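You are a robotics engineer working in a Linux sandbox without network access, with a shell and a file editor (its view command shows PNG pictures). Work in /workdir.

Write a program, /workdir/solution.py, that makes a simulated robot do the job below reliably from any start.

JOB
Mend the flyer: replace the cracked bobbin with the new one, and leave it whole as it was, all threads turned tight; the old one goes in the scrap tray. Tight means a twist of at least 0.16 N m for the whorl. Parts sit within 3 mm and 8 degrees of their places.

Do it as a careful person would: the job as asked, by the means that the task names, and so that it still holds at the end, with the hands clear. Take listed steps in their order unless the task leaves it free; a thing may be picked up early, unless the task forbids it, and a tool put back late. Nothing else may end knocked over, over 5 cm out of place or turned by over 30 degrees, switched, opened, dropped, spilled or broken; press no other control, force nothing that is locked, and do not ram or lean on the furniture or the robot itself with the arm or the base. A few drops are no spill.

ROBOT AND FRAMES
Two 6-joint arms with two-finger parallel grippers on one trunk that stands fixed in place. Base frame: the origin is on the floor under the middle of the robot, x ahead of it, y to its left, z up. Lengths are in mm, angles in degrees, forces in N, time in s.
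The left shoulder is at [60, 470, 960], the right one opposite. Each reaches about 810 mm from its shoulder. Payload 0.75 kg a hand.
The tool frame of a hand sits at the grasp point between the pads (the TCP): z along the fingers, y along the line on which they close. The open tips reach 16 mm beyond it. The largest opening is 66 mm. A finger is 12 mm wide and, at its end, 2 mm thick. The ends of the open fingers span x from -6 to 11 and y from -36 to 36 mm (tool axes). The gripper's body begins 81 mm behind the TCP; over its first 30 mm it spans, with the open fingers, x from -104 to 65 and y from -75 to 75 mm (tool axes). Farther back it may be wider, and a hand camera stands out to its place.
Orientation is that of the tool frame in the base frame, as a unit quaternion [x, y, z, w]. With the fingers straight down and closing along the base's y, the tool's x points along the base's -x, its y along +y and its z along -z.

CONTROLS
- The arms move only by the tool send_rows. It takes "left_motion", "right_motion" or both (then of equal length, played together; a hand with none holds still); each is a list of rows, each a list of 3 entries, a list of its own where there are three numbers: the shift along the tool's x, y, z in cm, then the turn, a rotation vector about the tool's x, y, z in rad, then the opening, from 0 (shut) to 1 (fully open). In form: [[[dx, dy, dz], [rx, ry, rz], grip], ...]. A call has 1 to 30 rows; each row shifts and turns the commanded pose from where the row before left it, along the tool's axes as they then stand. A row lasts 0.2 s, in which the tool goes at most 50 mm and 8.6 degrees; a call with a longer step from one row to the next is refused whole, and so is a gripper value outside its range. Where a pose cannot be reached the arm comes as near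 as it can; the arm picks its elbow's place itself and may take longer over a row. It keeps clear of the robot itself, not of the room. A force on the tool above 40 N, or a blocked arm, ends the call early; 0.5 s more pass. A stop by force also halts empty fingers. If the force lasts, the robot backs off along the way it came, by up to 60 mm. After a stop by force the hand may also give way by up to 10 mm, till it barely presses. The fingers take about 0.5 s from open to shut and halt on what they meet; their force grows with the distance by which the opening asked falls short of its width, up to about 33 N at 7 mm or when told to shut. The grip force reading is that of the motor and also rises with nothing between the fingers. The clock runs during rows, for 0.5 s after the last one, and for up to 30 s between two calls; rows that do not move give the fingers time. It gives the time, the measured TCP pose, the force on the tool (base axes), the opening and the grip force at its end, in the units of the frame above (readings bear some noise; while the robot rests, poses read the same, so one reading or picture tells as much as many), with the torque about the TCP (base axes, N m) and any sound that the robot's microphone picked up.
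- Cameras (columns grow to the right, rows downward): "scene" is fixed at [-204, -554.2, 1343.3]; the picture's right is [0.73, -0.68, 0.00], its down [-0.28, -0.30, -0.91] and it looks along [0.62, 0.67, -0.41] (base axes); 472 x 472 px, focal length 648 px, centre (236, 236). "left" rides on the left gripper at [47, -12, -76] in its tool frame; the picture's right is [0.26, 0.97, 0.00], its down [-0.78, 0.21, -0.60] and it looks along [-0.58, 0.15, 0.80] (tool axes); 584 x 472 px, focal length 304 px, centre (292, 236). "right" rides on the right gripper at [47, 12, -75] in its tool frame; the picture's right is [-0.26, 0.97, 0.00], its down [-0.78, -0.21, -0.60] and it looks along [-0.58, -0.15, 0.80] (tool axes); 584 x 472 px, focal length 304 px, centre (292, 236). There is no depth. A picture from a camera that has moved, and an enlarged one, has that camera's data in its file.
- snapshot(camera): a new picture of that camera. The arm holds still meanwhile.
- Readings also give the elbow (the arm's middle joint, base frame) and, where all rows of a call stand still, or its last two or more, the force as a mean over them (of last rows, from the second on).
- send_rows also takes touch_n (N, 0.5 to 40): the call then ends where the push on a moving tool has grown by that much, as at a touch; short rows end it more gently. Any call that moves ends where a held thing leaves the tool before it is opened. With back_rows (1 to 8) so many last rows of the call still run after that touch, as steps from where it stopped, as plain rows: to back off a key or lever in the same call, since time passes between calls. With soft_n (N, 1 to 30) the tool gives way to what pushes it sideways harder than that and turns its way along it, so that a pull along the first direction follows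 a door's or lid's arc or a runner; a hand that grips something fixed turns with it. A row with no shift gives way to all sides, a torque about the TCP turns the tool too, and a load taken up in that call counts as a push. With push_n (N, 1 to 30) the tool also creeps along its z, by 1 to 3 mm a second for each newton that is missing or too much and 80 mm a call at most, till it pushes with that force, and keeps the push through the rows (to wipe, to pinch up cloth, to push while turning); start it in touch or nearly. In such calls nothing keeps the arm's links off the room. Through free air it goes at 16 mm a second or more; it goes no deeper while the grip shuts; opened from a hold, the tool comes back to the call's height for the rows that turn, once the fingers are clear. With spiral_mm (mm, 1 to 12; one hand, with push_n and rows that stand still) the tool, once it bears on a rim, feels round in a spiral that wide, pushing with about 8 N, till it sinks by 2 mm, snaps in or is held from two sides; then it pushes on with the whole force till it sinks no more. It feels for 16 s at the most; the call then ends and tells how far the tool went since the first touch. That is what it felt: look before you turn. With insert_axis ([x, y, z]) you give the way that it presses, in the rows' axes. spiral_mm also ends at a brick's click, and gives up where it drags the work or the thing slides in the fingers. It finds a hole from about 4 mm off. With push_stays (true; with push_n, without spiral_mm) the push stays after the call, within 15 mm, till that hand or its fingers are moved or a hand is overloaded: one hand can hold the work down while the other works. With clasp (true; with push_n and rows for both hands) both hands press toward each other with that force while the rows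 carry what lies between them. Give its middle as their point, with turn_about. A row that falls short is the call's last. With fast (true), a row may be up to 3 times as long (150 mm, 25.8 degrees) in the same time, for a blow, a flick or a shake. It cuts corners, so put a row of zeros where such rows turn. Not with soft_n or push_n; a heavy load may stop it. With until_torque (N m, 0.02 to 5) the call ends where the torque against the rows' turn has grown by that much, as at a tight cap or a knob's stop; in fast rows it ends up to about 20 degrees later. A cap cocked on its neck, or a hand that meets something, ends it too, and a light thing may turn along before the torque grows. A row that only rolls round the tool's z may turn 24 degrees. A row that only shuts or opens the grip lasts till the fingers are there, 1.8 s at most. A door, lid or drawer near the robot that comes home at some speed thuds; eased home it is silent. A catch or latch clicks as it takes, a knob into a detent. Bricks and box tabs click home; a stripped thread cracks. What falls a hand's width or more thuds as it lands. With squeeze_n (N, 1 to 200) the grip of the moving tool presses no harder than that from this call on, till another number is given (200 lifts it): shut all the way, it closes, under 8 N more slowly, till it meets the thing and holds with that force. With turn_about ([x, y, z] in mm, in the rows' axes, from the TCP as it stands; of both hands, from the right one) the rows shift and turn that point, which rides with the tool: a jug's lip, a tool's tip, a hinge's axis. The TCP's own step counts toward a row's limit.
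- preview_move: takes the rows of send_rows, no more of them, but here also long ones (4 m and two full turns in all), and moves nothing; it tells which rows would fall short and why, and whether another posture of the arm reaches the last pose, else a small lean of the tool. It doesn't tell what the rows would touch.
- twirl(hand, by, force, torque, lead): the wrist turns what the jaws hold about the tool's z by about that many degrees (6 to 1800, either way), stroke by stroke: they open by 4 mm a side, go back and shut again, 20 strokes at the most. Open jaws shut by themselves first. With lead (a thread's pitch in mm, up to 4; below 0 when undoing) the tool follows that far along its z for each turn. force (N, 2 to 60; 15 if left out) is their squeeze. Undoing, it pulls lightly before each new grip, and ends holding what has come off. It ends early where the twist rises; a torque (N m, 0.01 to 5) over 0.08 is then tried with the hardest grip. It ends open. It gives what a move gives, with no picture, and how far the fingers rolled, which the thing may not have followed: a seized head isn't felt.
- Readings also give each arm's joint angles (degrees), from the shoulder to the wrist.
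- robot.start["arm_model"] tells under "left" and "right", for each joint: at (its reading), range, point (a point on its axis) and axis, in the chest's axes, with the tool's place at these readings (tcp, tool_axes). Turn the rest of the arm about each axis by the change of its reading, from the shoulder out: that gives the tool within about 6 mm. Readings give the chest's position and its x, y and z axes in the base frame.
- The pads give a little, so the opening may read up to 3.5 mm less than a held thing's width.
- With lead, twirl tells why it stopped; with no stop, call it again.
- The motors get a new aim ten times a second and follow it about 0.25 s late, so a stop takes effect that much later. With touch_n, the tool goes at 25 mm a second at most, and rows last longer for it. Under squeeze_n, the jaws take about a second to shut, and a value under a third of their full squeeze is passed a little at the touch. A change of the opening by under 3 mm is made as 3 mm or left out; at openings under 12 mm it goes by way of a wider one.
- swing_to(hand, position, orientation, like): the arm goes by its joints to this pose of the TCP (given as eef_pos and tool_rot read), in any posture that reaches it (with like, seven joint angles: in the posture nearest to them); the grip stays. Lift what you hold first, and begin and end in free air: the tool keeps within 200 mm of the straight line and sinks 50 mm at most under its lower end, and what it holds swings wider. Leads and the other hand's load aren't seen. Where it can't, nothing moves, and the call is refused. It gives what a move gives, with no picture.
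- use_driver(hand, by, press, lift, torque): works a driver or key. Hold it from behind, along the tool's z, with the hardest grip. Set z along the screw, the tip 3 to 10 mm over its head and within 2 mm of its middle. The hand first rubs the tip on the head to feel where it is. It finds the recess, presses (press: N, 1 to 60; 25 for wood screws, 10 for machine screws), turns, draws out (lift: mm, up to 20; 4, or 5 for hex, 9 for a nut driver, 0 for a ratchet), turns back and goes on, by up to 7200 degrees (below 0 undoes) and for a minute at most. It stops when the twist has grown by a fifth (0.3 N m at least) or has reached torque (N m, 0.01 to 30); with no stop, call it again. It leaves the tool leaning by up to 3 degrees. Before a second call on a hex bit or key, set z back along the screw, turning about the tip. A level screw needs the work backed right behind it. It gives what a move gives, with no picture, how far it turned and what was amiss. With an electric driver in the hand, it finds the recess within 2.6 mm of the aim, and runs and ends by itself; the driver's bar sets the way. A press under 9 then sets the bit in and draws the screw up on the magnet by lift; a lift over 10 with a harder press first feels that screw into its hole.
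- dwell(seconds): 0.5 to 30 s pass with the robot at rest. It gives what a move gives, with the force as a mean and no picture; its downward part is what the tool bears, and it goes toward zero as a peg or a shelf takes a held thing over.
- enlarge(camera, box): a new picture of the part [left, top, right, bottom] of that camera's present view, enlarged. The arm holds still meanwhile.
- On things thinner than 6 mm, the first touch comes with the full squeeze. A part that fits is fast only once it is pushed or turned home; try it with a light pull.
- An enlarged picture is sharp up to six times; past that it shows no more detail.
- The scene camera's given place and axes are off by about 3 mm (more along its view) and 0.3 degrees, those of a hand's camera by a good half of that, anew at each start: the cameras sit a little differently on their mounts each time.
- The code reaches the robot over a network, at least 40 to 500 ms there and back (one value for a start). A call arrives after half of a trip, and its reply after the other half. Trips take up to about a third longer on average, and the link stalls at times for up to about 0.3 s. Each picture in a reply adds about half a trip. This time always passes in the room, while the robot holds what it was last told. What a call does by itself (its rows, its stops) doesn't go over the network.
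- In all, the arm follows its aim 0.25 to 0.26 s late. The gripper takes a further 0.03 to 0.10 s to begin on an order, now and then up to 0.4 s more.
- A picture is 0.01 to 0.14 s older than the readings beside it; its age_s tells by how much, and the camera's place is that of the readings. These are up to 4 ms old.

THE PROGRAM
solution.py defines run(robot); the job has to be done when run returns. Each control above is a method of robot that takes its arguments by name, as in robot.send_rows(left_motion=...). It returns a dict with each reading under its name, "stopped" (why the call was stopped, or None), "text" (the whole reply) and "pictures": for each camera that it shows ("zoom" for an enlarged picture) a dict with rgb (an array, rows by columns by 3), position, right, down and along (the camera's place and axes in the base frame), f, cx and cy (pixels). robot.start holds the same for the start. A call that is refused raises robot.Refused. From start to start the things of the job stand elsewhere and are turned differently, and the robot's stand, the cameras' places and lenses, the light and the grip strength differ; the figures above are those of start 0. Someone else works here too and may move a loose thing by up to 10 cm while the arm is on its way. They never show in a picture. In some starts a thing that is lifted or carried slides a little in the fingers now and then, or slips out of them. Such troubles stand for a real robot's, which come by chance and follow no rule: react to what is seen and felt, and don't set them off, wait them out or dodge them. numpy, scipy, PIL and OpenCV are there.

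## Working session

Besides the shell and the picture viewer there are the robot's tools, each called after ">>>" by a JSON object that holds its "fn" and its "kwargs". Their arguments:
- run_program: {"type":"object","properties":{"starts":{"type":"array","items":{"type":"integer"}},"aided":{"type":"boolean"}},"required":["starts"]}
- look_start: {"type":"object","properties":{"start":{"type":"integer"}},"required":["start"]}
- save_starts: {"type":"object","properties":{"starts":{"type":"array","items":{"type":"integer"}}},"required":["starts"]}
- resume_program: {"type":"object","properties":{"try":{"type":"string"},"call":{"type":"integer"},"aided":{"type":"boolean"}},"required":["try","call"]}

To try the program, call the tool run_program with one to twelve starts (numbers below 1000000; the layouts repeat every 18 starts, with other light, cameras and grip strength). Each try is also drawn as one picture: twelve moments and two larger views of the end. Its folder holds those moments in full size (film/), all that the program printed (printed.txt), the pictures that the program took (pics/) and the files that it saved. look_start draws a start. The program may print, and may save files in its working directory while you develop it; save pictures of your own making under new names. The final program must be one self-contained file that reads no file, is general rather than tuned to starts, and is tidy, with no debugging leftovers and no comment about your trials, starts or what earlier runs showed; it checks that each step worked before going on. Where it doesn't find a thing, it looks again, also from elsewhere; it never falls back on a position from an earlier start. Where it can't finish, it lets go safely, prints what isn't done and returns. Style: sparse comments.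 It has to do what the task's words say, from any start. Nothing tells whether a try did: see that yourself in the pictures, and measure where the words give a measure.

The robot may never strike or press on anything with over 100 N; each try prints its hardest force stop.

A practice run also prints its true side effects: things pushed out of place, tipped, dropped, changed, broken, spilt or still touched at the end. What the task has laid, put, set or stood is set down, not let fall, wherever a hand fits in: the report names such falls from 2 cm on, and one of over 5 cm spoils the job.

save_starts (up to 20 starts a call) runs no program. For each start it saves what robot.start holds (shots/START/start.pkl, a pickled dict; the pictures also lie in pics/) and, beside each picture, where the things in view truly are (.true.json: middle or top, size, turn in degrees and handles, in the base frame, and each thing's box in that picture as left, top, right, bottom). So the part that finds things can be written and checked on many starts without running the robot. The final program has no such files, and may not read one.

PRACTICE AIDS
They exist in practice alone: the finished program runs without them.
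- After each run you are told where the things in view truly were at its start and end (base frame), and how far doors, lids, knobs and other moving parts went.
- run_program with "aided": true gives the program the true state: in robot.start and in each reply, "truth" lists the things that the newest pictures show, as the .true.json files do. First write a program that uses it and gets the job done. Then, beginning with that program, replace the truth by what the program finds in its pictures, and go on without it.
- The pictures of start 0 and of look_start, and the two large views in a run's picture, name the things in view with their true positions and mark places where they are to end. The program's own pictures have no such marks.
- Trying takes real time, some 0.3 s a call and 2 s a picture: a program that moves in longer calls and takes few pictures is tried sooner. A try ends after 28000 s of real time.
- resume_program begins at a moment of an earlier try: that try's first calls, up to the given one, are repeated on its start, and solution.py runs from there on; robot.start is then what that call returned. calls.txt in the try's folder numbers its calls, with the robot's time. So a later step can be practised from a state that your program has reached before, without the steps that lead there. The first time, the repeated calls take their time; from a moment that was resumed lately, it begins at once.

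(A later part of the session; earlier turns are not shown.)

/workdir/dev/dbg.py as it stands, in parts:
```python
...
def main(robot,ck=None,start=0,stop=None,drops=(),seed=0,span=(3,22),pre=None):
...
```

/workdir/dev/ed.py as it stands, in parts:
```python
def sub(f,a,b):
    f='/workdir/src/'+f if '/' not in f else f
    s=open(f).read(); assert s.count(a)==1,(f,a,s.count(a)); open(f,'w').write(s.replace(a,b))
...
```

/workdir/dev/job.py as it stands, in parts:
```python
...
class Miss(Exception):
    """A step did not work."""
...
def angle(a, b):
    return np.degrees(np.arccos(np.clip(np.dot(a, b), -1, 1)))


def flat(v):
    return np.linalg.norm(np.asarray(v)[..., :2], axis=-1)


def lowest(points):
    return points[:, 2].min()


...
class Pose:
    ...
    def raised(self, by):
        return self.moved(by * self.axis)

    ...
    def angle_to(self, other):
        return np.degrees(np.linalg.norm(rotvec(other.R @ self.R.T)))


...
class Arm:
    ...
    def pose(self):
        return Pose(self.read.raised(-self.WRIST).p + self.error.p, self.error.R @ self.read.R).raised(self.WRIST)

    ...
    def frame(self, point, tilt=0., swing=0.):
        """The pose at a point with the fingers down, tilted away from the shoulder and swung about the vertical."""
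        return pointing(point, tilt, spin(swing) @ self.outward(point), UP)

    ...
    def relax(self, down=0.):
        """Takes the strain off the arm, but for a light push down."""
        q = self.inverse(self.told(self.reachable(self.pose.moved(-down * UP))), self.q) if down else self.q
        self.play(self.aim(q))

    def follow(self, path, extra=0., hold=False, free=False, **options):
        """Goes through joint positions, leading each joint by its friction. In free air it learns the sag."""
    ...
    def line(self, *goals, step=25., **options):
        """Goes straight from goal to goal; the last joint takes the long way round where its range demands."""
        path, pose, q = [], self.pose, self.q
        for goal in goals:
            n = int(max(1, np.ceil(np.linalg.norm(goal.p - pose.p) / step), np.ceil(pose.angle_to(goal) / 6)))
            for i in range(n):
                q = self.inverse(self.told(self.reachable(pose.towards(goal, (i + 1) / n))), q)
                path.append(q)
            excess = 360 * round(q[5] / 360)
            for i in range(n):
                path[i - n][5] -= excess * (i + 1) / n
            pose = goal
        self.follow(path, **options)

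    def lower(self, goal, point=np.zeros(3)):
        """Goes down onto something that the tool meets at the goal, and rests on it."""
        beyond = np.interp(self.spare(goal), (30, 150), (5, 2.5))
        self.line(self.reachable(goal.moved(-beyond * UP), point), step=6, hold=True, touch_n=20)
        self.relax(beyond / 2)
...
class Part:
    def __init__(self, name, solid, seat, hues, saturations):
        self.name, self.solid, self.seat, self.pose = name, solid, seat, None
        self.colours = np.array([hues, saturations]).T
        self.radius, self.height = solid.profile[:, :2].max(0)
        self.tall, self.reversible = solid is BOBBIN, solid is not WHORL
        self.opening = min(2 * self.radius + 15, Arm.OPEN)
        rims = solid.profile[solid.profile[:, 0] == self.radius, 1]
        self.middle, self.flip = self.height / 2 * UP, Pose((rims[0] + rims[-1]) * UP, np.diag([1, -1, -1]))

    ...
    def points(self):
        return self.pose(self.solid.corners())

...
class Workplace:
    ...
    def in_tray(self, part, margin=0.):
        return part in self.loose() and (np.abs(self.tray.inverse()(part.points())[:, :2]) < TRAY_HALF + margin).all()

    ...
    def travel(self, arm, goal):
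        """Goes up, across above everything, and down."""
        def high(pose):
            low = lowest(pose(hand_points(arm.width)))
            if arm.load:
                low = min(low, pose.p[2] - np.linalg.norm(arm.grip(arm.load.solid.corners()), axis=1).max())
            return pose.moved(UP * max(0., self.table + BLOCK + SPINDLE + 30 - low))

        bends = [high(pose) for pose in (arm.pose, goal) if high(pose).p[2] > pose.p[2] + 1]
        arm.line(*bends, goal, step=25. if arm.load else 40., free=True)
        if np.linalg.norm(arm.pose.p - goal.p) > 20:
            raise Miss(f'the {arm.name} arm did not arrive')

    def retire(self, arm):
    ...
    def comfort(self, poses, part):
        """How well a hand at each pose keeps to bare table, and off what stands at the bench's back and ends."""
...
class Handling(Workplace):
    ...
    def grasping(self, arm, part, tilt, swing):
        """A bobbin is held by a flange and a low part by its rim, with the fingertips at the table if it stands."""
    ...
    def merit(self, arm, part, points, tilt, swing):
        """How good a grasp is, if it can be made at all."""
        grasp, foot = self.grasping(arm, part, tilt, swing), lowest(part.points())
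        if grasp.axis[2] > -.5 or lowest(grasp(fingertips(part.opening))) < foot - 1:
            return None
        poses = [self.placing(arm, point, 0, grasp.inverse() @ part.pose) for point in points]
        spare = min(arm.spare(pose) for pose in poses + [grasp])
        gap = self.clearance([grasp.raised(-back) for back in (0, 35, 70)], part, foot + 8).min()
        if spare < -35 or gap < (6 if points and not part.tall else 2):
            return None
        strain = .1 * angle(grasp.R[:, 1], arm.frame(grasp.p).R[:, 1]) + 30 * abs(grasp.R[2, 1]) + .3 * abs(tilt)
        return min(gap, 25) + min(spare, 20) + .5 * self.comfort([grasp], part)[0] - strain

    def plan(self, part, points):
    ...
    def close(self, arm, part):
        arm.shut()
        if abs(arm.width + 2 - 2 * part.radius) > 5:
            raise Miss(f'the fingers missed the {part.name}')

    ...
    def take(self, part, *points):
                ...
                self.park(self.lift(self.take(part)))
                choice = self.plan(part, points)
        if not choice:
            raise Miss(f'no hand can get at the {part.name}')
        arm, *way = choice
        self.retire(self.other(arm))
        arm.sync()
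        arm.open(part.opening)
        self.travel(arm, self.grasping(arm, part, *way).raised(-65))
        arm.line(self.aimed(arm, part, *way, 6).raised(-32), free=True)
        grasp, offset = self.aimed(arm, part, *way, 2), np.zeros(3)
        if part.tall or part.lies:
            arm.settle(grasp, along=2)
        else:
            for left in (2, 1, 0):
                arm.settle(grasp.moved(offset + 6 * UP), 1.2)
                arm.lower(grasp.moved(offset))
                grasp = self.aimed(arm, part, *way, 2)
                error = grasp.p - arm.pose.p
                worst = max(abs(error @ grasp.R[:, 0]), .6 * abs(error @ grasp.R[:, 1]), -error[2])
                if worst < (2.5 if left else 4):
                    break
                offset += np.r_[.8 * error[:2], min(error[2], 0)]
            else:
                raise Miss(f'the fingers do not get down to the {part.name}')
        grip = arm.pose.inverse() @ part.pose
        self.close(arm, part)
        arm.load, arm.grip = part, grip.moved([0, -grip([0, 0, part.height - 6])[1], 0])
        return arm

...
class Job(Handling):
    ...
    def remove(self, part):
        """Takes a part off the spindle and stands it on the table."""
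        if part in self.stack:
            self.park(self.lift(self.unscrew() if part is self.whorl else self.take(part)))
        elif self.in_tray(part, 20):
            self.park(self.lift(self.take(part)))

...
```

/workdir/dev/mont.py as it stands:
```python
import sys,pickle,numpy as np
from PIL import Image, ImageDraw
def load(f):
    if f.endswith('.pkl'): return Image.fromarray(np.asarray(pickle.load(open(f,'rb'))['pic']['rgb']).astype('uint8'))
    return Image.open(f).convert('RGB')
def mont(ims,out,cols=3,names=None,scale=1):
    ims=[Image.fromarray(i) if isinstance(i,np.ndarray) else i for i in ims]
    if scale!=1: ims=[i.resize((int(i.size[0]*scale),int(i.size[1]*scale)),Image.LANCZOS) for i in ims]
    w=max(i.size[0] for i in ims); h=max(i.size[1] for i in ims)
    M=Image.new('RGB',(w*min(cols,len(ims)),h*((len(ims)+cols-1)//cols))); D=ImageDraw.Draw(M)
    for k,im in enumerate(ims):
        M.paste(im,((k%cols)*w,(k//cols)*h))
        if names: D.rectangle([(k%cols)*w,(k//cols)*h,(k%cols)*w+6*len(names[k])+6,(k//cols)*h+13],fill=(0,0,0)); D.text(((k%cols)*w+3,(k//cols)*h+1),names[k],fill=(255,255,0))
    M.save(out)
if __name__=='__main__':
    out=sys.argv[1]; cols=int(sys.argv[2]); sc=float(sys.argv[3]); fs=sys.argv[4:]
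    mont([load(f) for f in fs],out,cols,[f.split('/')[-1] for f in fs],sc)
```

```bash
cd /workdir; grep -n "" runs/050_start166/log.txt | sed -n '/STEP 5/,$p' | cut -c1-210 | head -90
```

```text
284:[172 315s] ==== STEP 5 put the collar back
285:[172 315s] > take collar [436.6 162.6 964.7]
286:[172 315s] > plan collar 
287:[172 315s] < plan ('left', (0, -60))
288:[173 321s]     ~ 18 rows  right p [ 351.65 -409.91 1246.75] q [  6.78 -23.01  81.36   2.6   92.02  -2.22] lag [ 0.16 -0.47 -0.03 -0.25 -0.27 -0.1 ] F [-1.1 -0.9 -5.2] w 66.1 tw -0.01 b [ 0.06  0.17  0.16  0
289:[175 323s]     ~ 1 rows  left p [410.7  184.25 961.31] q [ 41.03  -2.19 128.15   4.88   1.57   7.98] lag [ 0.07  0.13 -0.09 -2.65  0.1  -2.57] F [ 1.8 -1.2 -0.5] w 41.0 tw -0.00 b [-0.09 -0.28  0.24  0.27 -
290:[176 328s]     ~ 22 rows  left p [586.26 132.74 870.4 ] q [34.16 60.05 27.91 -3.72 82.33 61.16] lag [ 0.02  0.71  0.52 -0.07 -0.29 -0.08] F [ 1.4 -0.6  0.4] w 41.0 tw -0.03 b [-0.09 -0.28  0.24  0.27 -0.22 
291:[176 328s] > aimed left collar 0.0 -60.0 6.0
292:[177 328s] f177_67 solids 1 score 0.66 p [578.27 128.22 778.77] d [-6.42 -7.96 -0.04] rot [-0.71  0.76 -0.  ]
293:[177 328s] < aimed tool off [  7.3    7.53 -75.63]
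294:[178 331s] STOP stopped in row 5 (left hand): the force on the tool passed its limit at 40 N (the readings are from after the stop); the commanded pose is now the measured one
295:[179 332s]     ~ 5 rows  left p [586.77 132.35 868.9 ] q [34.44 60.14 28.05 -4.6  81.95 60.41] lag [ 0.01 -0.1   0.26 -0.09 -0.29 -0.03] F [-2.3  0.2  4.4] w 40.0 tw 0.04 b [-0.09 -0.03  0.42  0.24 -0.32  0
296:[179 332s] ! take the left arm stopped in row 5 (left hand): the force on the tool passed its limit at 40 N (the readings are from after the stop); the commanded pose is now the measured one
297:[179 332s] > let_go 
298:[181 338s]     ~ 23 rows  left p [ 349.91  409.77 1249.08] q [ 15.47 -27.19  85.07  -2.95  84.51   0.97] lag [ 0.28  0.11 -0.27 -0.45  0.16 -0.39] F [ 0.5 -1.   0.6] w 41.0 tw 0.04 b [-0.09 -0.03  0.42  0.2
299:[182 339s] > locate collar
300:[183 342s]     ~ 12 rows  left p [304.01 269.41 976.05] q [ 44.4  -28.38 142.32 -10.37  25.94  -8.43] lag [-0.11 -0.23 -0.04 -0.28 -0.02 -0.25] F [ 0.8 -1.8 -0.1] w 41.0 tw -0.02 b [ 0.01  0.01  0.33  0.09 
301:[184 342s] f184_68 solids 10 score 0.54 p [433.8  159.02 837.68] d [-2.78 -3.62  0.03] rot [-0.58  0.07 -0.52]
302:[184 342s] > seated collar left 3.0
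303:[185 342s] f185_69 solids 10 score 0.53 p [436.39 162.62 837.76] d [-0.19 -0.02  0.1 ] rot [-0.   -0.02 -0.29]
304:[186 342s] f186_70 solids 1 score 0.16 p [436.25 160.58 938.65] d [-0.33 -2.06 -0.  ] rot [-0.76  3.86 -0.41]
305:[186 342s] < seated False
306:[187 347s]     ~ 7 rows  left p [303.4  271.35 974.25] q [ 45.14 -28.71 143.2  -11.43  25.29 -10.44] lag [-0.03 -0.08 -0.47  0.14  0.11  0.19] F [ 0.2 -0.1 -2.4] w 41.0 tw -0.02 b [-0.03 -0.08  0.31 -0.01 -
307:[188 347s] f188_71 solids 9 score 0.58 p [436.46 162.33 837.77] d [-0.12 -0.31  0.12] rot [-0.06 -0.02 -0.37]
308:[189 351s]     ~ 11 rows  left p [ 350.53  409.42 1246.72] q [ 16.38 -27.75  86.24  -3.23  84.16  -0.15] lag [ 0.03  0.02 -0.6  -0.11  0.26 -0.23] F [ 0.8  0.5 -0.3] w 41.0 tw 0.01 b [-0.04 -0.1   0.15  0.0
309:[189 351s] > find collar
310:[190 351s] f190_72 solids 1 score 0.83 p [584.04 132.77 780.57] d [5.58 4.38 1.8 ] rot [-0.34 -0.13 -0.  ]
311:[190 351s] < find [584.01 132.85 787.57] [0. 0. 1.] ([577.0, 131.0, 787.0], 43.0, 180)
312:[190 351s] > take collar [436.6 162.6 964.7]
313:[190 351s] > plan collar 
314:[190 351s] < plan ('left', (0, -60))
315:[192 354s]     ~ 1 rows  left p [ 350.42  409.55 1247.19] q [ 16.5  -27.79  86.2   -3.42  84.15  -0.22] lag [-0.12  0.03  0.04  0.2   0.01  0.07] F [ 0.  -0.5  0. ] w 41.0 tw 0.02 b [-0.03 -0.09 -0.06 -0.  
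316:[193 359s]     ~ 22 rows  left p [585.27 131.36 862.26] q [34.64 60.49 28.87 -3.47 81.52 60.53] lag [ 0.09  0.27 -0.43  0.17  0.46  0.2 ] F [ 7.  -5.1  1.4] w 41.0 tw 0.00 b [-0.03 -0.09 -0.06 -0.   -0.14  
317:[193 359s] > aimed left collar 0.0 -60.0 6.0
318:[194 359s] f194_73 solids 1 score 0.67 p [581.63 132.24 780.64] d [-2.38 -0.61  0.06] rot [-0.22  0.86 -0.  ]
319:[194 359s] < aimed tool off [  1.73   3.48 -65.63]
320:[195 362s]     ~ 5 rows  left p [587.19 130.5  863.22] q [34.64 61.3  27.1  -3.56 82.23 60.18] lag [ 0.23  2.57  1.33  0.21 -1.61  0.38] F [-20.1  14.1  15.8] w 38.9 tw 0.19 b [ 0.    0.   -0.21  0.06  0.02
321:[195 362s] > aimed left collar 0.0 -60.0 2.0
322:[196 362s] f196_74 solids 1 score 0.67 p [582.19 132.37 780.09] d [ 0.35  0.07 -0.54] rot [-0.11  1.1  -0.  ]
323:[196 362s] < aimed tool off [  0.84   4.82 -67.13]
324:[197 364s] STOP stopped in row 4 (left hand): the force on the tool passed its limit at 65 N (the readings are from after the stop); the commanded pose is now the measured one
325:[198 365s]     ~ 6 rows  left p [587.31 129.54 863.68] q [34.73 61.17 27.29 -3.64 81.92 60.07] lag [-0.03 -0.06  0.12  0.01  0.32 -0.38] F [-2.5  1.6  0.4] w 36.7 tw 0.03 b [ 0.08  0.35  0.14  0.13 -0.33  0
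326:[198 365s] ! take the left arm stopped in row 4 (left hand): the force on the tool passed its limit at 65 N (the readings are from after the stop); the commanded pose is now the measured one
327:[198 365s] > let_go 
328:[200 371s]     ~ 22 rows  left p [ 351.18  407.86 1248.4 ] q [ 16.7  -27.56  85.84  -3.31  84.16  -0.33] lag [-0.3  -0.17 -0.2  -0.02  0.26 -0.05] F [ 0.   0.7 -0.3] w 41.0 tw 0.02 b [ 0.08  0.35  0.14  0.1
329:[201 372s] > locate collar
330:[202 375s]     ~ 12 rows  left p [305.37 270.06 974.68] q [ 45.21 -28.21 142.78 -11.76  25.26 -11.03] lag [ 0.04 -0.58 -0.    0.19  0.09  0.37] F [ 1.3 -0.2 -0.4] w 41.0 tw 0.03 b [-0.02  0.29  0.07  0.12 -
331:[203 375s] f203_75 solids 10 score 0.52 p [436.51 162.81 837.6 ] d [-0.07  0.17 -0.05] rot [ 0.05  0.04 -0.29]
332:[203 375s] > seated collar left 3.0
333:[204 375s] f204_76 solids 10 score 0.52 p [436.36 162.77 837.74] d [-0.22  0.13  0.09] rot [-0.02  0.01 -0.37]
334:[205 375s] f205_77 solids 1 score 0.14 p [436.07 163.91 932.55] d [-0.51  1.27 -6.11] rot [ 1.27  0.94 -0.43]
335:[205 375s] < seated False
336:[206 380s]     ~ 7 rows  left p [304.74 269.16 976.8 ] q [ 45.4  -28.56 142.62 -11.24  25.52 -10.35] lag [ 0.12 -0.27  0.09 -0.9   0.06 -1.17] F [ 1.1 -1.9  0.6] w 41.0 tw -0.02 b [-0.01  0.09  0.07  0.19 -
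337:[207 380s] f207_78 solids 9 score 0.61 p [436.94 162.56 837.92] d [ 0.36 -0.08  0.27] rot [-0.15 -0.14 -2.82]
338:[208 384s]     ~ 12 rows  left p [ 351.57  408.7  1248.42] q [ 12.78 -26.7   85.2    0.3   84.1    4.81] lag [-0.18 -0.41  0.12  0.06 -0.12 -0.06] F [ 0.7  0.  -1.4] w 41.0 tw 0.03 b [ 0.03 -0.01  0.1  -0.1
339:[208 384s] > find collar
340:[209 384s] f209_79 solids 1 score 0.85 p [584.37 134.31 779.75] d [ 1.91  1.92 -0.34] rot [-0.25 -0.18 -0.  ]
341:[209 384s] < find [584.32 134.37 786.75] [0. 0. 1.] ([577.0, 131.0, 787.0], 43.0, 180)
342:[209 384s] > take collar [436.6 162.6 964.7]
343:[209 384s] > plan collar 
344:[209 384s] < plan ('left', (0, -60))
345:[211 387s]     ~ 1 rows  left p [ 351.44  409.04 1248.78] q [ 12.86 -26.75  85.2    0.1   84.06   4.66] lag [-0.09  0.06 -0.    0.21  0.05  0.16] F [ 1.2 -0.1  0.2] w 41.0 tw -0.02 b [-0.03 -0.15  0.14 -0.1
346:[212 392s]     ~ 22 rows  left p [586.   132.74 871.48] q [33.4  59.66 28.84 -3.09 81.77 63.95] lag [ 0.04  1.2  -0.4   0.29  0.14  0.18] F [-11.6   6.9  -1.4] w 41.0 tw -0.01 b [-0.03 -0.15  0.14 -0.1  -0.
347:[212 392s] > aimed left collar 0.0 -60.0 6.0
348:[213 392s] f213_80 solids 1 score 0.67 p [575.15 123.67 780.76] d [ -9.18 -10.71   1.01] rot [-0.07  0.96 -0.  ]
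349:[213 392s] < aimed tool off [ 12.26   9.98 -74.73]
350:[214 395s]     ~ 5 rows  left p [586.45 130.49 865.89] q [33.74 60.96 27.35 -3.69 82.09 63.11] lag [ 0.99  2.93  1.08  0.7  -1.46  0.84] F [-9.4  9.7 24.7] w 38.7 tw 0.29 b [-0.01  0.2   0.    0.   -0.18  0
351:[214 395s] > aimed left collar 0.0 -60.0 2.0
352:[215 395s] f215_81 solids 1 score 0.64 p [575.67 123.41 780.25] d [ 0.29 -0.28 -0.51] rot [-0.09  1.23 -0.  ]
353:[215 395s] < aimed tool off [ 10.26   9.97 -69.64]
354:[216 397s] STOP stopped in row 4 (left hand): the force on the tool passed its limit at 50 N (the readings are from after the stop); the commanded pose is now the measured one
355:[217 398s]     ~ 6 rows  left p [585.53 129.47 866.73] q [33.94 60.52 28.07 -3.94 81.67 62.7 ] lag [-0.13 -0.35  0.9   0.02 -0.55  0.09] F [-1.8  2.5  2.6] w 36.4 tw 0.05 b [ 0.33  0.55  0.35  0.25 -0.53  0
356:[217 398s] ! take the left arm stopped in row 4 (left hand): the force on the tool passed its limit at 50 N (the readings are from after the stop); the commanded pose is now the measured one
357:[217 398s] > let_go 
358:[219 405s]     ~ 21 rows  left p [ 351.81  406.79 1246.38] q [ 12.83 -26.85  85.79   0.75  83.63   5.16] lag [-0.23 -0.26 -0.47 -0.38  0.35 -0.4 ] F [ 0.5 -0.7  0.6] w 41.2 tw 0.02 b [ 0.33  0.55  0.35  0.2
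359:[220 406s] > locate collar
360:[221 409s]     ~ 12 rows  left p [304.12 269.11 974.85] q [ 41.69 -28.63 143.03  -2.33  24.94   2.19] lag [-0.17 -0.56  0.09 -0.08 -0.21 -0.07] F [ 1.4 -0.2 -0.8] w 41.2 tw -0.01 b [ 0.25  0.46  0.19  0.11 
361:[222 409s] f222_82 solids 10 score 0.55 p [437.69 163.36 837.33] d [ 1.11  0.72 -0.33] rot [ 0.21 -0.   -0.5 ]
362:[222 409s] > seated collar left 3.0
363:[223 409s] f223_83 solids 10 score 0.56 p [436.69 162.57 837.58] d [ 0.11 -0.07 -0.07] rot [ 0.03  0.04 -0.46]
364:[224 409s] f224_84 solids 1 score 0.19 p [436.35 161.45 938.91] d [-0.24 -1.19  0.26] rot [ 1.52  0.6  -0.42]
365:[224 409s] < seated False
366:[225 414s]     ~ 6 rows  left p [303.81 268.64 974.88] q [ 41.59 -28.43 142.88  -2.44  24.84   2.31] lag [-0.39 -0.48 -0.05  0.36  0.09  0.54] F [ 0.5 -0.1 -0.3] w 41.2 tw -0.00 b [ 0.19  0.26  0.22  0.09 -
367:[226 414s] f226_85 solids 9 score 0.61 p [436.19 162.83 837.71] d [-0.39  0.19  0.06] rot [-0.1  -0.   -0.34]
368:[227 418s]     ~ 11 rows  left p [ 351.19  408.48 1247.97] q [ 12.4  -26.75  85.36   0.75  83.86   5.47] lag [ 0.07 -0.17 -0.25 -0.41  0.18 -0.52] F [ 0.  -0.7 -0.9] w 41.2 tw 0.03 b [ 0.05  0.09  0.2   0.2
369:[227 418s] > find collar
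370:[228 418s] f228_86 solids 1 score 0.78 p [583.21 128.76 782.64] d [7.23 5.34 2.4 ] rot [-0.53 -0.06 -0.  ]
371:[228 418s] < find [583.2  128.89 789.64] [0. 0. 1.] ([577.0, 131.0, 787.0], 43.0, 180)
372:[228 418s] > take collar [436.6 162.6 964.7]
373:[228 418s] > plan collar 
```

```bash
cd /workdir; ls runs/050_start166/pics | sed -n '1,200p' | tr '\n' ' ' | cut -c1-1500; ls runs/050_start166/film; python3 dev/mont.py pics/m.png 3 1 runs/050_start166/pics/000_scene.png $(ls runs/050_start166/film/* | sed -n '9p;10p') $(ls runs/050_start170/film/* | sed -n '9p;10p;11p')
```

```text
000_left.json 000_left.png 000_right.json 000_right.png 000_scene.json 000_scene.png 001_left.json 001_left.png 004_right.json 004_right.png 008_scene.json 008_scene.png 009_zoom.json 009_zoom.png 012_zoom.json 012_zoom.png 016_zoom.json 016_zoom.png 019_zoom.json 019_zoom.png 020_left.json 020_left.png 022_left.json 022_left.png 025_scene.json 025_scene.png 026_zoom.json 026_zoom.png 027_scene.json 027_scene.png 032_zoom.json 032_zoom.png 034_zoom.json 034_zoom.png 081_zoom.json 081_zoom.png 092_zoom.json 092_zoom.png 093_zoom.json 093_zoom.png 094_zoom.json 094_zoom.png 097_zoom.json 097_zoom.png 099_zoom.json 099_zoom.png 101_zoom.json 101_zoom.png 102_left.json 102_left.png 104_zoom.json 104_zoom.png 109_zoom.json 109_zoom.png 111_zoom.json 111_zoom.png 115_zoom.json 115_zoom.png 119_zoom.json 119_zoom.png 129_zoom.json 129_zoom.png 130_zoom.json 130_zoom.png 131_zoom.json 131_zoom.png 134_zoom.json 134_zoom.png 136_zoom.json 136_zoom.png 137_scene.json 137_scene.png 138_zoom.json 138_zoom.png 139_scene.json 139_scene.png 143_zoom.json 143_zoom.png 145_zoom.json 145_zoom.png 150_zoom.json 150_zoom.png 152_scene.json 152_scene.png 153_zoom.json 153_zoom.png 159_zoom.json 159_zoom.png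 164_zoom.json 164_zoom.png 166_zoom.json 166_zoom.png 172_zoom.json 172_zoom.png 175_zoom.json 175_zoom.png 176_zoom.json 176_zoom.png 179_zoom.json 179_zoom.png 180_zoom.json 180_zoom.png 181_zoom.json 181_zoom.png 185_zoom.json 185_zoom.png 189_zoom.json 189_zoom.png 192_zoom.json 192_zoom.p
00_0s.png
01_22s.png
02_42s.png
03_81s.png
04_102s.png
05_130s.png
06_163s.png
07_205s.png
08_239s.png
09_316s.png
10_392s.png
11_473s.png
```

View /workdir/pics/m.png

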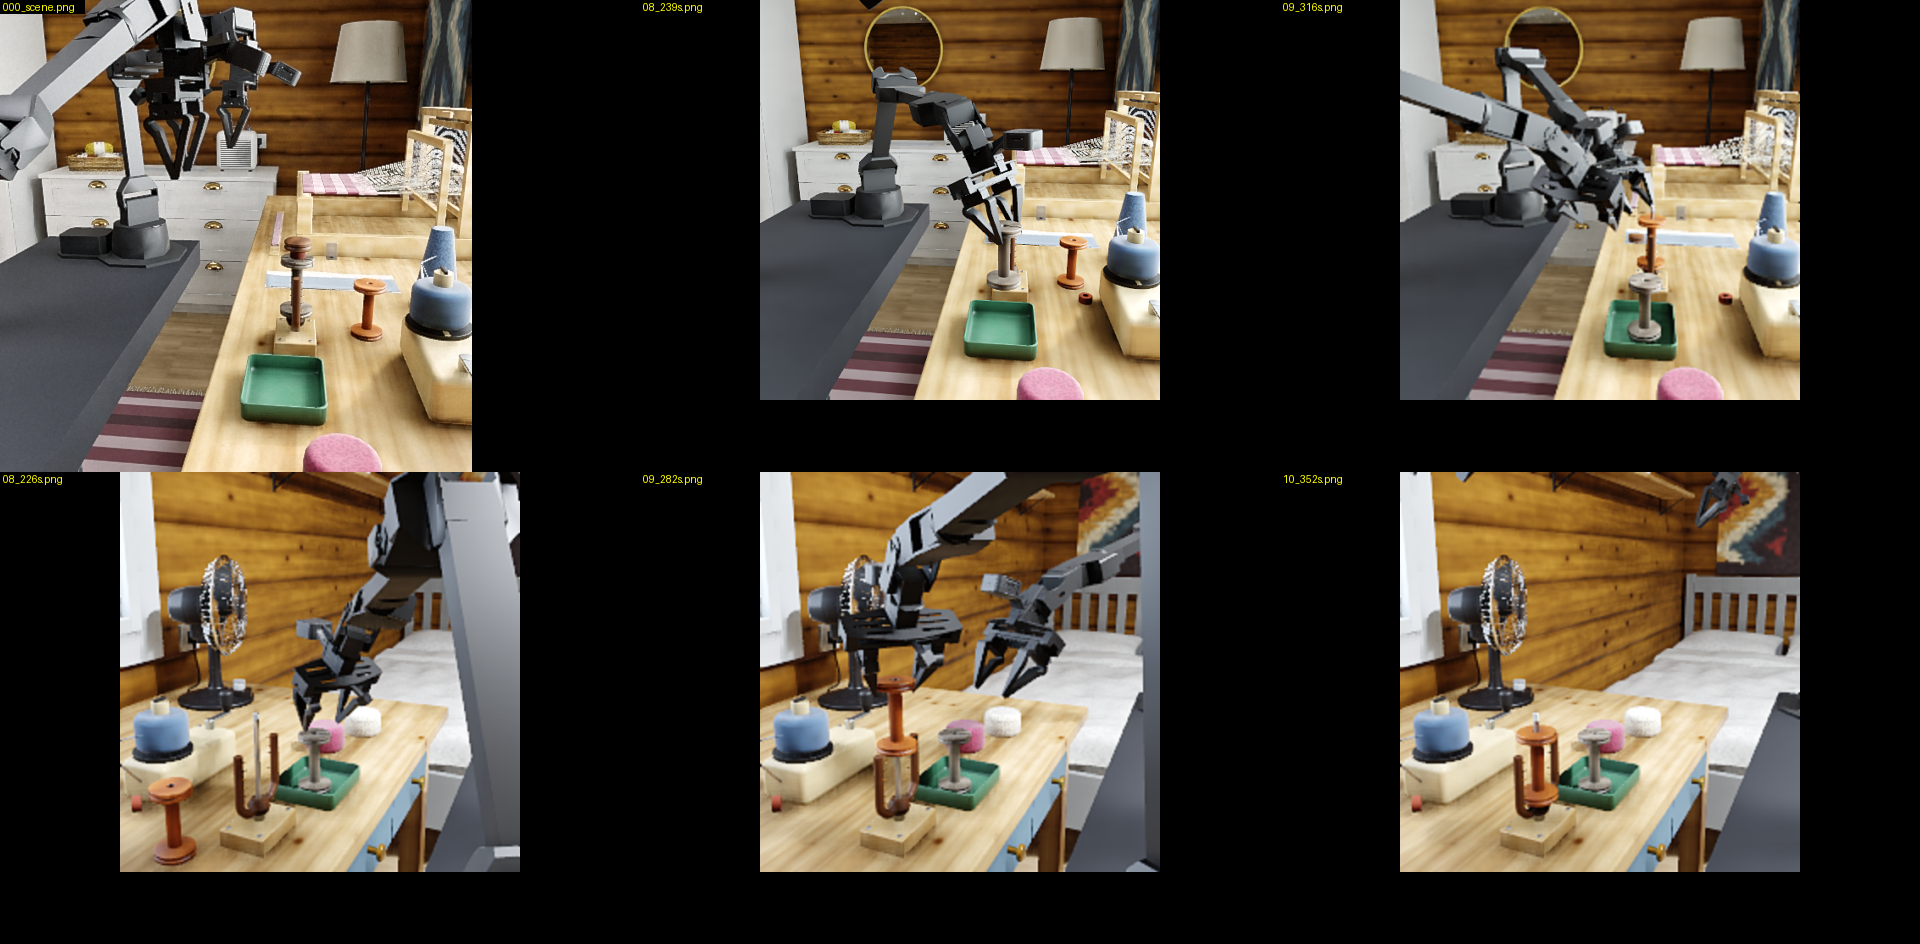

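```bash
cd /workdir; python3 - <<'E'
import sys; sys.path.insert(0,'dev')
from ed import *
sub('d_arm.py',"""        self.follow(path, **options)

    def lower""","""        self.follow(path, **options)
        if options.get('free') and np.linalg.norm(self.pose.p - pose.p) > 20:
            self.relax()
            raise Miss(f'the {self.name} arm did not arrive')

    def lower""")
sub('e_job.py',"""        if np.linalg.norm(arm.pose.p - goal.p) > 20:
            raise Miss(f'the {arm.name} arm did not arrive')
""","")
sub('e_job.py',"""self.name, self.solid, self.seat, self.pose = name, solid, seat, None
""","""self.name, self.solid, self.seat, self.pose, self.failed_grasps = name, solid, seat, None, []
""")
sub('f_job.py',"""        if spare < -35 or gap < (6 if points and not part.tall else 2):
            return None
        strain = .1 * angle(grasp.R[:, 1], arm.frame(grasp.p).R[:, 1]) + 30 * abs(grasp.R[2, 1]) + .3 * abs(tilt)
        return min(gap, 25) + min(spare, 20) + .5 * self.comfort([grasp], part)[0] - strain
""","""        comfort, choosy = self.comfort([grasp], part)[0], points and not part.tall
        if spare < -35 or gap < (6 if choosy else 2) or choosy and comfort < -20:
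            return None
        strain = .1 * angle(grasp.R[:, 1], arm.frame(grasp.p).R[:, 1]) + 30 * abs(grasp.R[2, 1]) + .3 * abs(tilt)
        likeness = sum(max(0., 1 - grasp.angle_to(failed) / 60) for failed in part.failed_grasps
                       if flat(failed.p - grasp.p) < 20)
        return min(gap, 25) + min(spare, 20) + .5 * comfort - strain - 80 * likeness
""")
sub('f_job.py',"""        self.travel(arm, self.grasping(arm, part, *way).raised(-65))
""","""        part.failed_grasps.append(self.grasping(arm, part, *way))
        self.travel(arm, part.failed_grasps[-1].raised(-65))
""")
sub('f_job.py',"""        self.close(arm, part)
        arm.load, arm.grip = part,""","""        self.close(arm, part)
        part.failed_grasps.clear()
        arm.load, arm.grip = part,""")
sub('f_job.py',"""        elif self.in_tray(part, 20):
""","""        elif self.in_tray(part, 20) or lowest(part.points()) > self.table + 15:
""")
E
python3 dev/build.py; grep -n "CHECKPOINT" runs/050_start1{66,68,70}/log.txt; cat > solution.py <<'E'
import sys; sys.path.insert(0,'/workdir/dev')
import dbg
from job import *
def pre(J):
    for p in J.parts: p.failed_grasps=[]
def run(robot):
    dbg.main(robot,ck='/workdir/runs/050_start166/ck_5.pkl',start=5,stop=6,pre=pre)
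E
```

```text
runs/050_start166/log.txt:29:[22 37s] CHECKPOINT 1
runs/050_start166/log.txt:112:[82 162s] CHECKPOINT 2
runs/050_start166/log.txt:164:[112 212s] CHECKPOINT 3
runs/050_start166/log.txt:212:[132 251s] CHECKPOINT 4
runs/050_start166/log.txt:283:[172 315s] CHECKPOINT 5
runs/050_start168/log.txt:36:[25 43s] CHECKPOINT 1
runs/050_start168/log.txt:131:[96 172s] CHECKPOINT 2
runs/050_start168/log.txt:188:[132 223s] CHECKPOINT 3
runs/050_start168/log.txt:236:[152 264s] CHECKPOINT 4
runs/050_start168/log.txt:306:[191 320s] CHECKPOINT 5
runs/050_start170/log.txt:29:[22 33s] CHECKPOINT 1
runs/050_start170/log.txt:116:[81 142s] CHECKPOINT 2
runs/050_start170/log.txt:171:[114 187s] CHECKPOINT 3
runs/050_start170/log.txt:219:[134 225s] CHECKPOINT 4
runs/050_start170/log.txt:299:[181 292s] CHECKPOINT 5
```

>>> {"fn": "resume_program", "kwargs": {"try": "050_start166", "call": 172, "aided": true}}

```text
start 166: the program ran to its end; ended at 492 s after 94 calls; force stops 3, the hardest at 49 N; side effects: none; picture: runs/051_start166/film.png
truly, at the start (base frame, mm): new bobbin middle [558.0, 207.0, 830.0], turned 14.0 degrees; leather collar middle [430.0, 160.0, 945.0], turned -90.0 degrees; whorl middle [430.0, 160.0, 963.0], turned -90.0 degrees; cracked bobbin middle [430.0, 160.0, 888.0], turned -90.0 degrees; scrap tray inside top [415.0, -5.0, 784.0], turned -90.0 degrees; scrap tray middle [415.0, -5.0, 795.0], turned -90.0 degrees; cake of yarn middle [480.0, -185.0, 807.0], turned -90.0 degrees; yarn winder crank middle [650.0, -65.0, 882.0], turned to 0.0 degrees (shut 0.0, open 360.0); woven place mat middle [510.0, 474.0, 781.0], its own corners [[661.0, 418.0, 781.0], [660.0, 420.0, 783.0], [363.0, 422.0, 783.0], [361.0,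 421.0, 781.0]], 52% lying open; cake of yarn middle [440.0, -305.0, 807.0], turned -90.0 degrees
truly, at the end (base frame, mm): new bobbin middle [430.0, 160.0, 888.0], turned 35.0 degrees; leather collar middle [578.0, 130.0, 787.0], turned 44.0 degrees; whorl middle [392.0, 440.0, 793.0], turned 41.0 degrees; cracked bobbin middle [421.0, -3.0, 834.0], turned -78.0 degrees; scrap tray inside top [415.0, -5.0, 784.0], turned -90.0 degrees
truly, parts that move: yarn winder crank turns from 0 (shut) to 360 (open) degrees: 0 at the start, 0 to 0 on the way, 0 at the end; fifth handwork table drawer slides from 0 (shut) to 340 (open) mm: 0 at the start, 0 to 0 on the way, 0 at the end; fourth handwork table drawer slides from 0 (shut) to 340 (open) mm: 0 at the start, 0 to 0 on the way, 0 at the end; last handwork table drawer slides from 0 (shut) to 340 (open) mm: 0 at the start, 0 to 0 on the way, 0 at the end
Trying again: the left arm stopped in row 3 (left hand): the force on the tool passed its limit at 49 N (the readings are from after the stop); the commanded pose is now the measured one.
Trying again: the left arm stopped in row 4 (left hand): the force on the tool passed its limit at 40 N (the readings are from after the stop); the commanded pose is now the measured one.
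Trying again: the left arm did not arrive.
Trying again: the left arm did not arrive.
GIVE UP the left arm stopped in row 4 (left hand): the force on the tool passed its limit at 48 N (the readings are from after the stop); the commanded pose is now the measured one
```

```bash
cd /workdir; grep  "< plan\|! take\|< aimed\|STOP" -A0 runs/051_start166/log.txt | grep -v "^--" | cut -c1-140; grep -B1 "! take" runs/051_start166/log.txt | grep "~" | cut -c1-190;  ls runs/051_start166/film; python3 dev/mont.py pics/m.png 3 1.3 runs/050_start166/pics/020_left.png runs/050_start166/pics/102_left.png $(ls runs/051_start166/film/* | sed -n '2p;4p;6p;8p')
```

```text
[174 318s] < plan None
[174 318s] < plan ('left', (30, -60))
[179 330s] < aimed tool off [  5.02   1.63 -71.13]
[180 333s] STOP stopped in row 3 (left hand): the force on the tool passed its limit at 49 N (the readings are from after the stop); the com
[181 334s] ! take the left arm stopped in row 3 (left hand): the force on the tool passed its limit at 49 N (the readings are from after the
[181 334s] ! take the left arm stopped in row 3 (left hand): the force on the tool passed its limit at 49 N (the readings are from after the
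[192 353s] < plan None
[192 353s] < plan ('left', (-30, 135))
[196 363s] < aimed tool off [ -3.8   -5.84 -71.91]
[197 366s] STOP stopped in row 4 (left hand): the force on the tool passed its limit at 40 N (the readings are from after the stop); the com
[198 367s] ! take the left arm stopped in row 4 (left hand): the force on the tool passed its limit at 40 N (the readings are from after the
[198 367s] ! take the left arm stopped in row 4 (left hand): the force on the tool passed its limit at 40 N (the readings are from after the
[209 387s] < plan None
[209 387s] < plan ('left', (15, 30))
[213 395s] < aimed tool off [-11.49   6.66 -67.75]
[215 398s] < aimed tool off [ -1.61  -1.03 -34.87]
[217 401s] ! take the left arm did not arrive
[217 401s] ! take the left arm did not arrive
[228 421s] < plan None
[228 421s] < plan ('left', (-15, -105))
[232 430s] < aimed tool off [ 14.52   6.92 -65.4 ]
[234 433s] < aimed tool off [  0.68   1.39 -33.87]
[240 445s] STOP stopped in row 6 (left hand): the force on the tool changed by as much as was asked; the commanded pose now lies on the row'
[243 447s] < aimed tool off [-10.27   7.05 -13.31]
[245 450s] ! take the left arm did not arrive
[245 450s] ! take the left arm did not arrive
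[257 473s] < plan None
[257 473s] < plan ('left', (15, -45))
[261 481s] < aimed tool off [  6.63   9.46 -72.11]
[262 484s] STOP stopped in row 4 (left hand): the force on the tool passed its limit at 48 N (the readings are from after the stop); the com
[263 485s] ! take the left arm stopped in row 4 (left hand): the force on the tool passed its limit at 48 N (the readings are from after the
[263 485s] ! take the left arm stopped in row 4 (left hand): the force on the tool passed its limit at 48 N (the readings are from after the
[181 334s]     ~ 5 rows  left p [589.43 168.73 856.06] q [22.21 50.14 54.65 27.34 65.72 82.85] lag [ 0.   -0.    0.02  0.18 -0.    0.23] F [0.7 0.3 0.4] w 35.6 tw 0.02 b [-0.06 -0.06  0.09  
[198 367s]     ~ 5 rows  left p [580.7  158.86 837.43] q [  23.79   45.79   67.25   28.86   51.69 -105.27] lag [ 0.02  0.01 -0.    0.1  -0.07  0.22] F [-4.8  2.1 -0.6] w 36.0 tw 0.02 b [-0.1
[217 401s]     ~ 1 rows  left p [579.09 117.87 822.47] q [ 37.39  53.89  50.85 -12.53  58.45 -33.12] lag [-0.04  0.02 -0.08  0.18  0.22  0.14] F [ 3.9 -2.2  1.5] w 41.0 tw 0.06 b [-0.08  0.4
[245 450s]     ~ 1 rows  left p [564.02 108.21 805.41] q [ 40.89  65.99  29.78 -18.1   77.89 102.87] lag [-0.01 -0.51  1.15 -0.13 -0.97  0.07] F [-2.3 -3.8  4.4] w 40.5 tw -0.11 b [-0.8   0.
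[263 485s]     ~ 5 rows  left p [584.97 147.02 866.39] q [28.63 52.15 45.32  8.67 71.09 55.24] lag [ 0.04  0.02 -0.02 -0.01 -0.02 -0.13] F [ 0.7 -0.7  0.2] w 36.5 tw -0.03 b [-0.14  0.05  0.
00_0s.png
01_30s.png
02_59s.png
03_86s.png
04_109s.png
05_139s.png
06_163s.png
07_205s.png
08_260s.png
09_330s.png
10_408s.png
11_492s.png
```

View /workdir/pics/m.png

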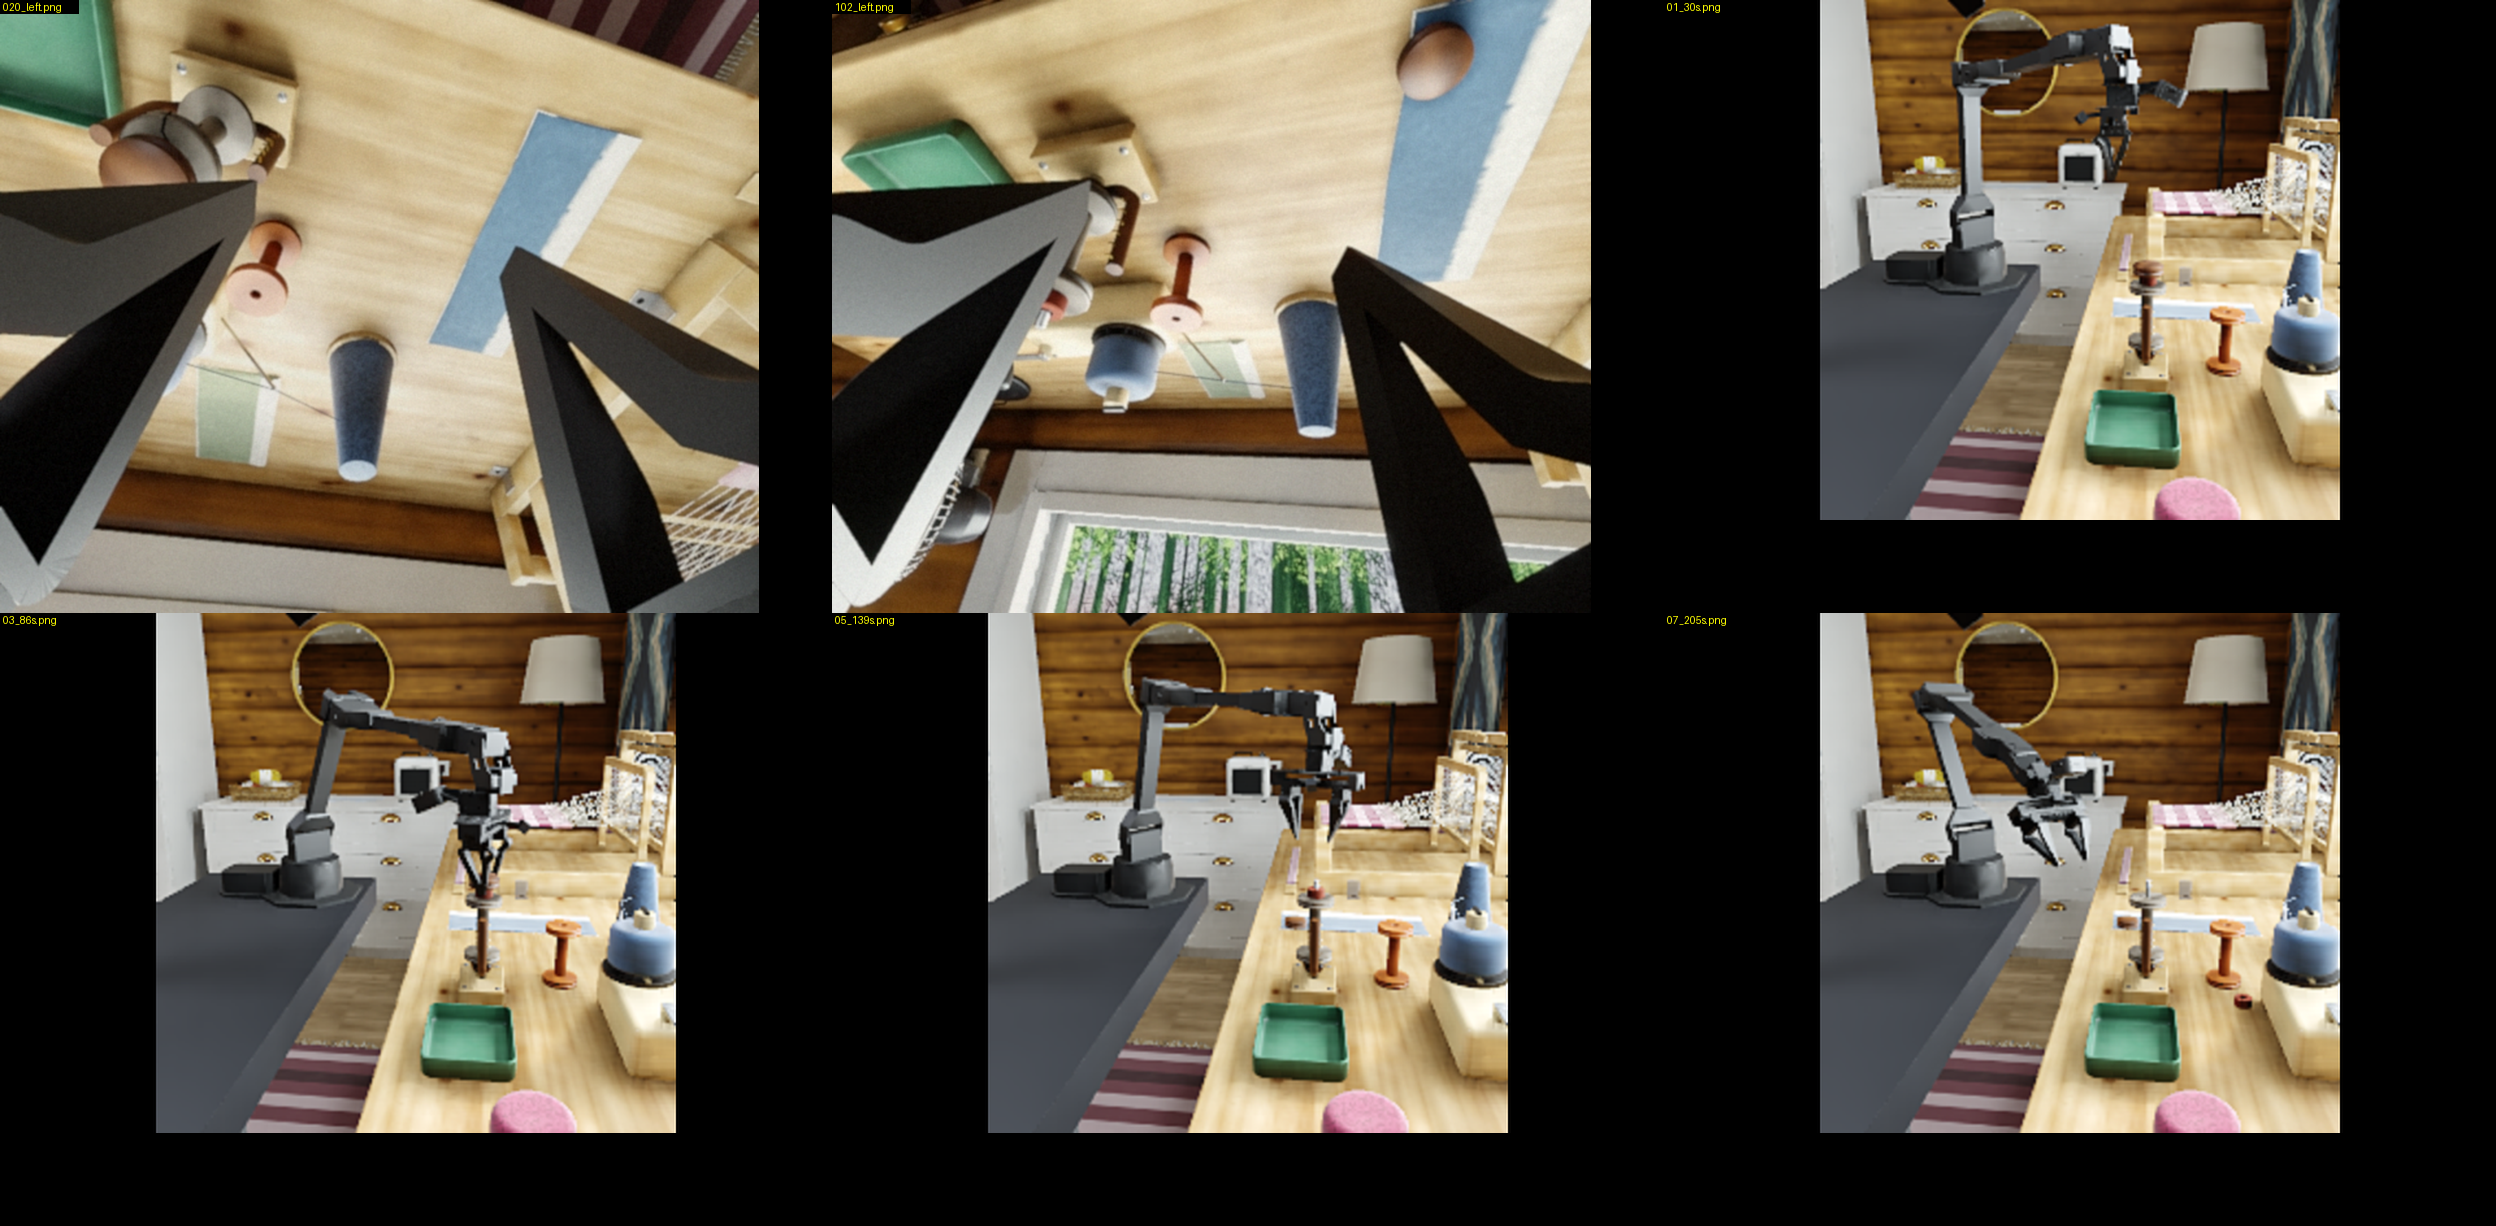

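```bash
cd /workdir; cat > solution.py <<'E'
import sys; sys.path.insert(0,'/workdir/dev')
import dbg
from job import *
def pre(J):
    for p in J.parts: p.failed_grasps=[]
def run(robot):
    dbg.main(robot,ck='/workdir/runs/050_start168/ck_3.pkl',start=2,stop=4,pre=pre)
E
```

```text
(no output)
```

>>> {"fn": "resume_program", "kwargs": {"try": "050_start168", "call": 132, "aided": true}}

```text
start 168: the program ran to its end; ended at 305 s after 48 calls; force stops 0; side effects: none; picture: runs/052_start168/film.png
truly, at the start (base frame, mm): new bobbin middle [578.0, 196.0, 830.0], turned 30.0 degrees; leather collar middle [430.0, 60.0, 945.0], turned -90.0 degrees; whorl middle [430.0, 60.0, 963.0], turned -90.0 degrees; cracked bobbin middle [430.0, 60.0, 888.0], turned -90.0 degrees; scrap tray inside top [415.0, -105.0, 784.0], turned -90.0 degrees; scrap tray middle [415.0, -105.0, 795.0], turned -90.0 degrees; cake of yarn middle [480.0, -285.0, 807.0], turned -90.0 degrees
truly, at the end (base frame, mm): new bobbin middle [578.0, 196.0, 830.0], turned 30.0 degrees; leather collar middle [405.0, 272.0, 787.0], turned -87.0 degrees; whorl middle [434.0, 198.0, 790.0], turned 27.0 degrees; cracked bobbin middle [412.0, -109.0, 834.0], turned -76.0 degrees; scrap tray inside top [415.0, -105.0, 784.0], turned -90.0 degrees
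truly, parts that move: yarn winder crank turns from 0 (shut) to 360 (open) degrees: 0 at the start, 0 to 0 on the way, 0 at the end; fifth handwork table drawer slides from 0 (shut) to 340 (open) mm: 0 at the start, 0 to 0 on the way, 0 at the end; fourth handwork table drawer slides from 0 (shut) to 340 (open) mm: 0 at the start, 0 to 0 on the way, 0 at the end; third handwork table drawer slides from 0 (shut) to 340 (open) mm: 0 at the start, 0 to 0 on the way, 0 at the end; last handwork table drawer slides from 0 (shut) to 340 (open) mm: 0 at the start, 0 to 0 on the way, 0 at the end
DONE
```

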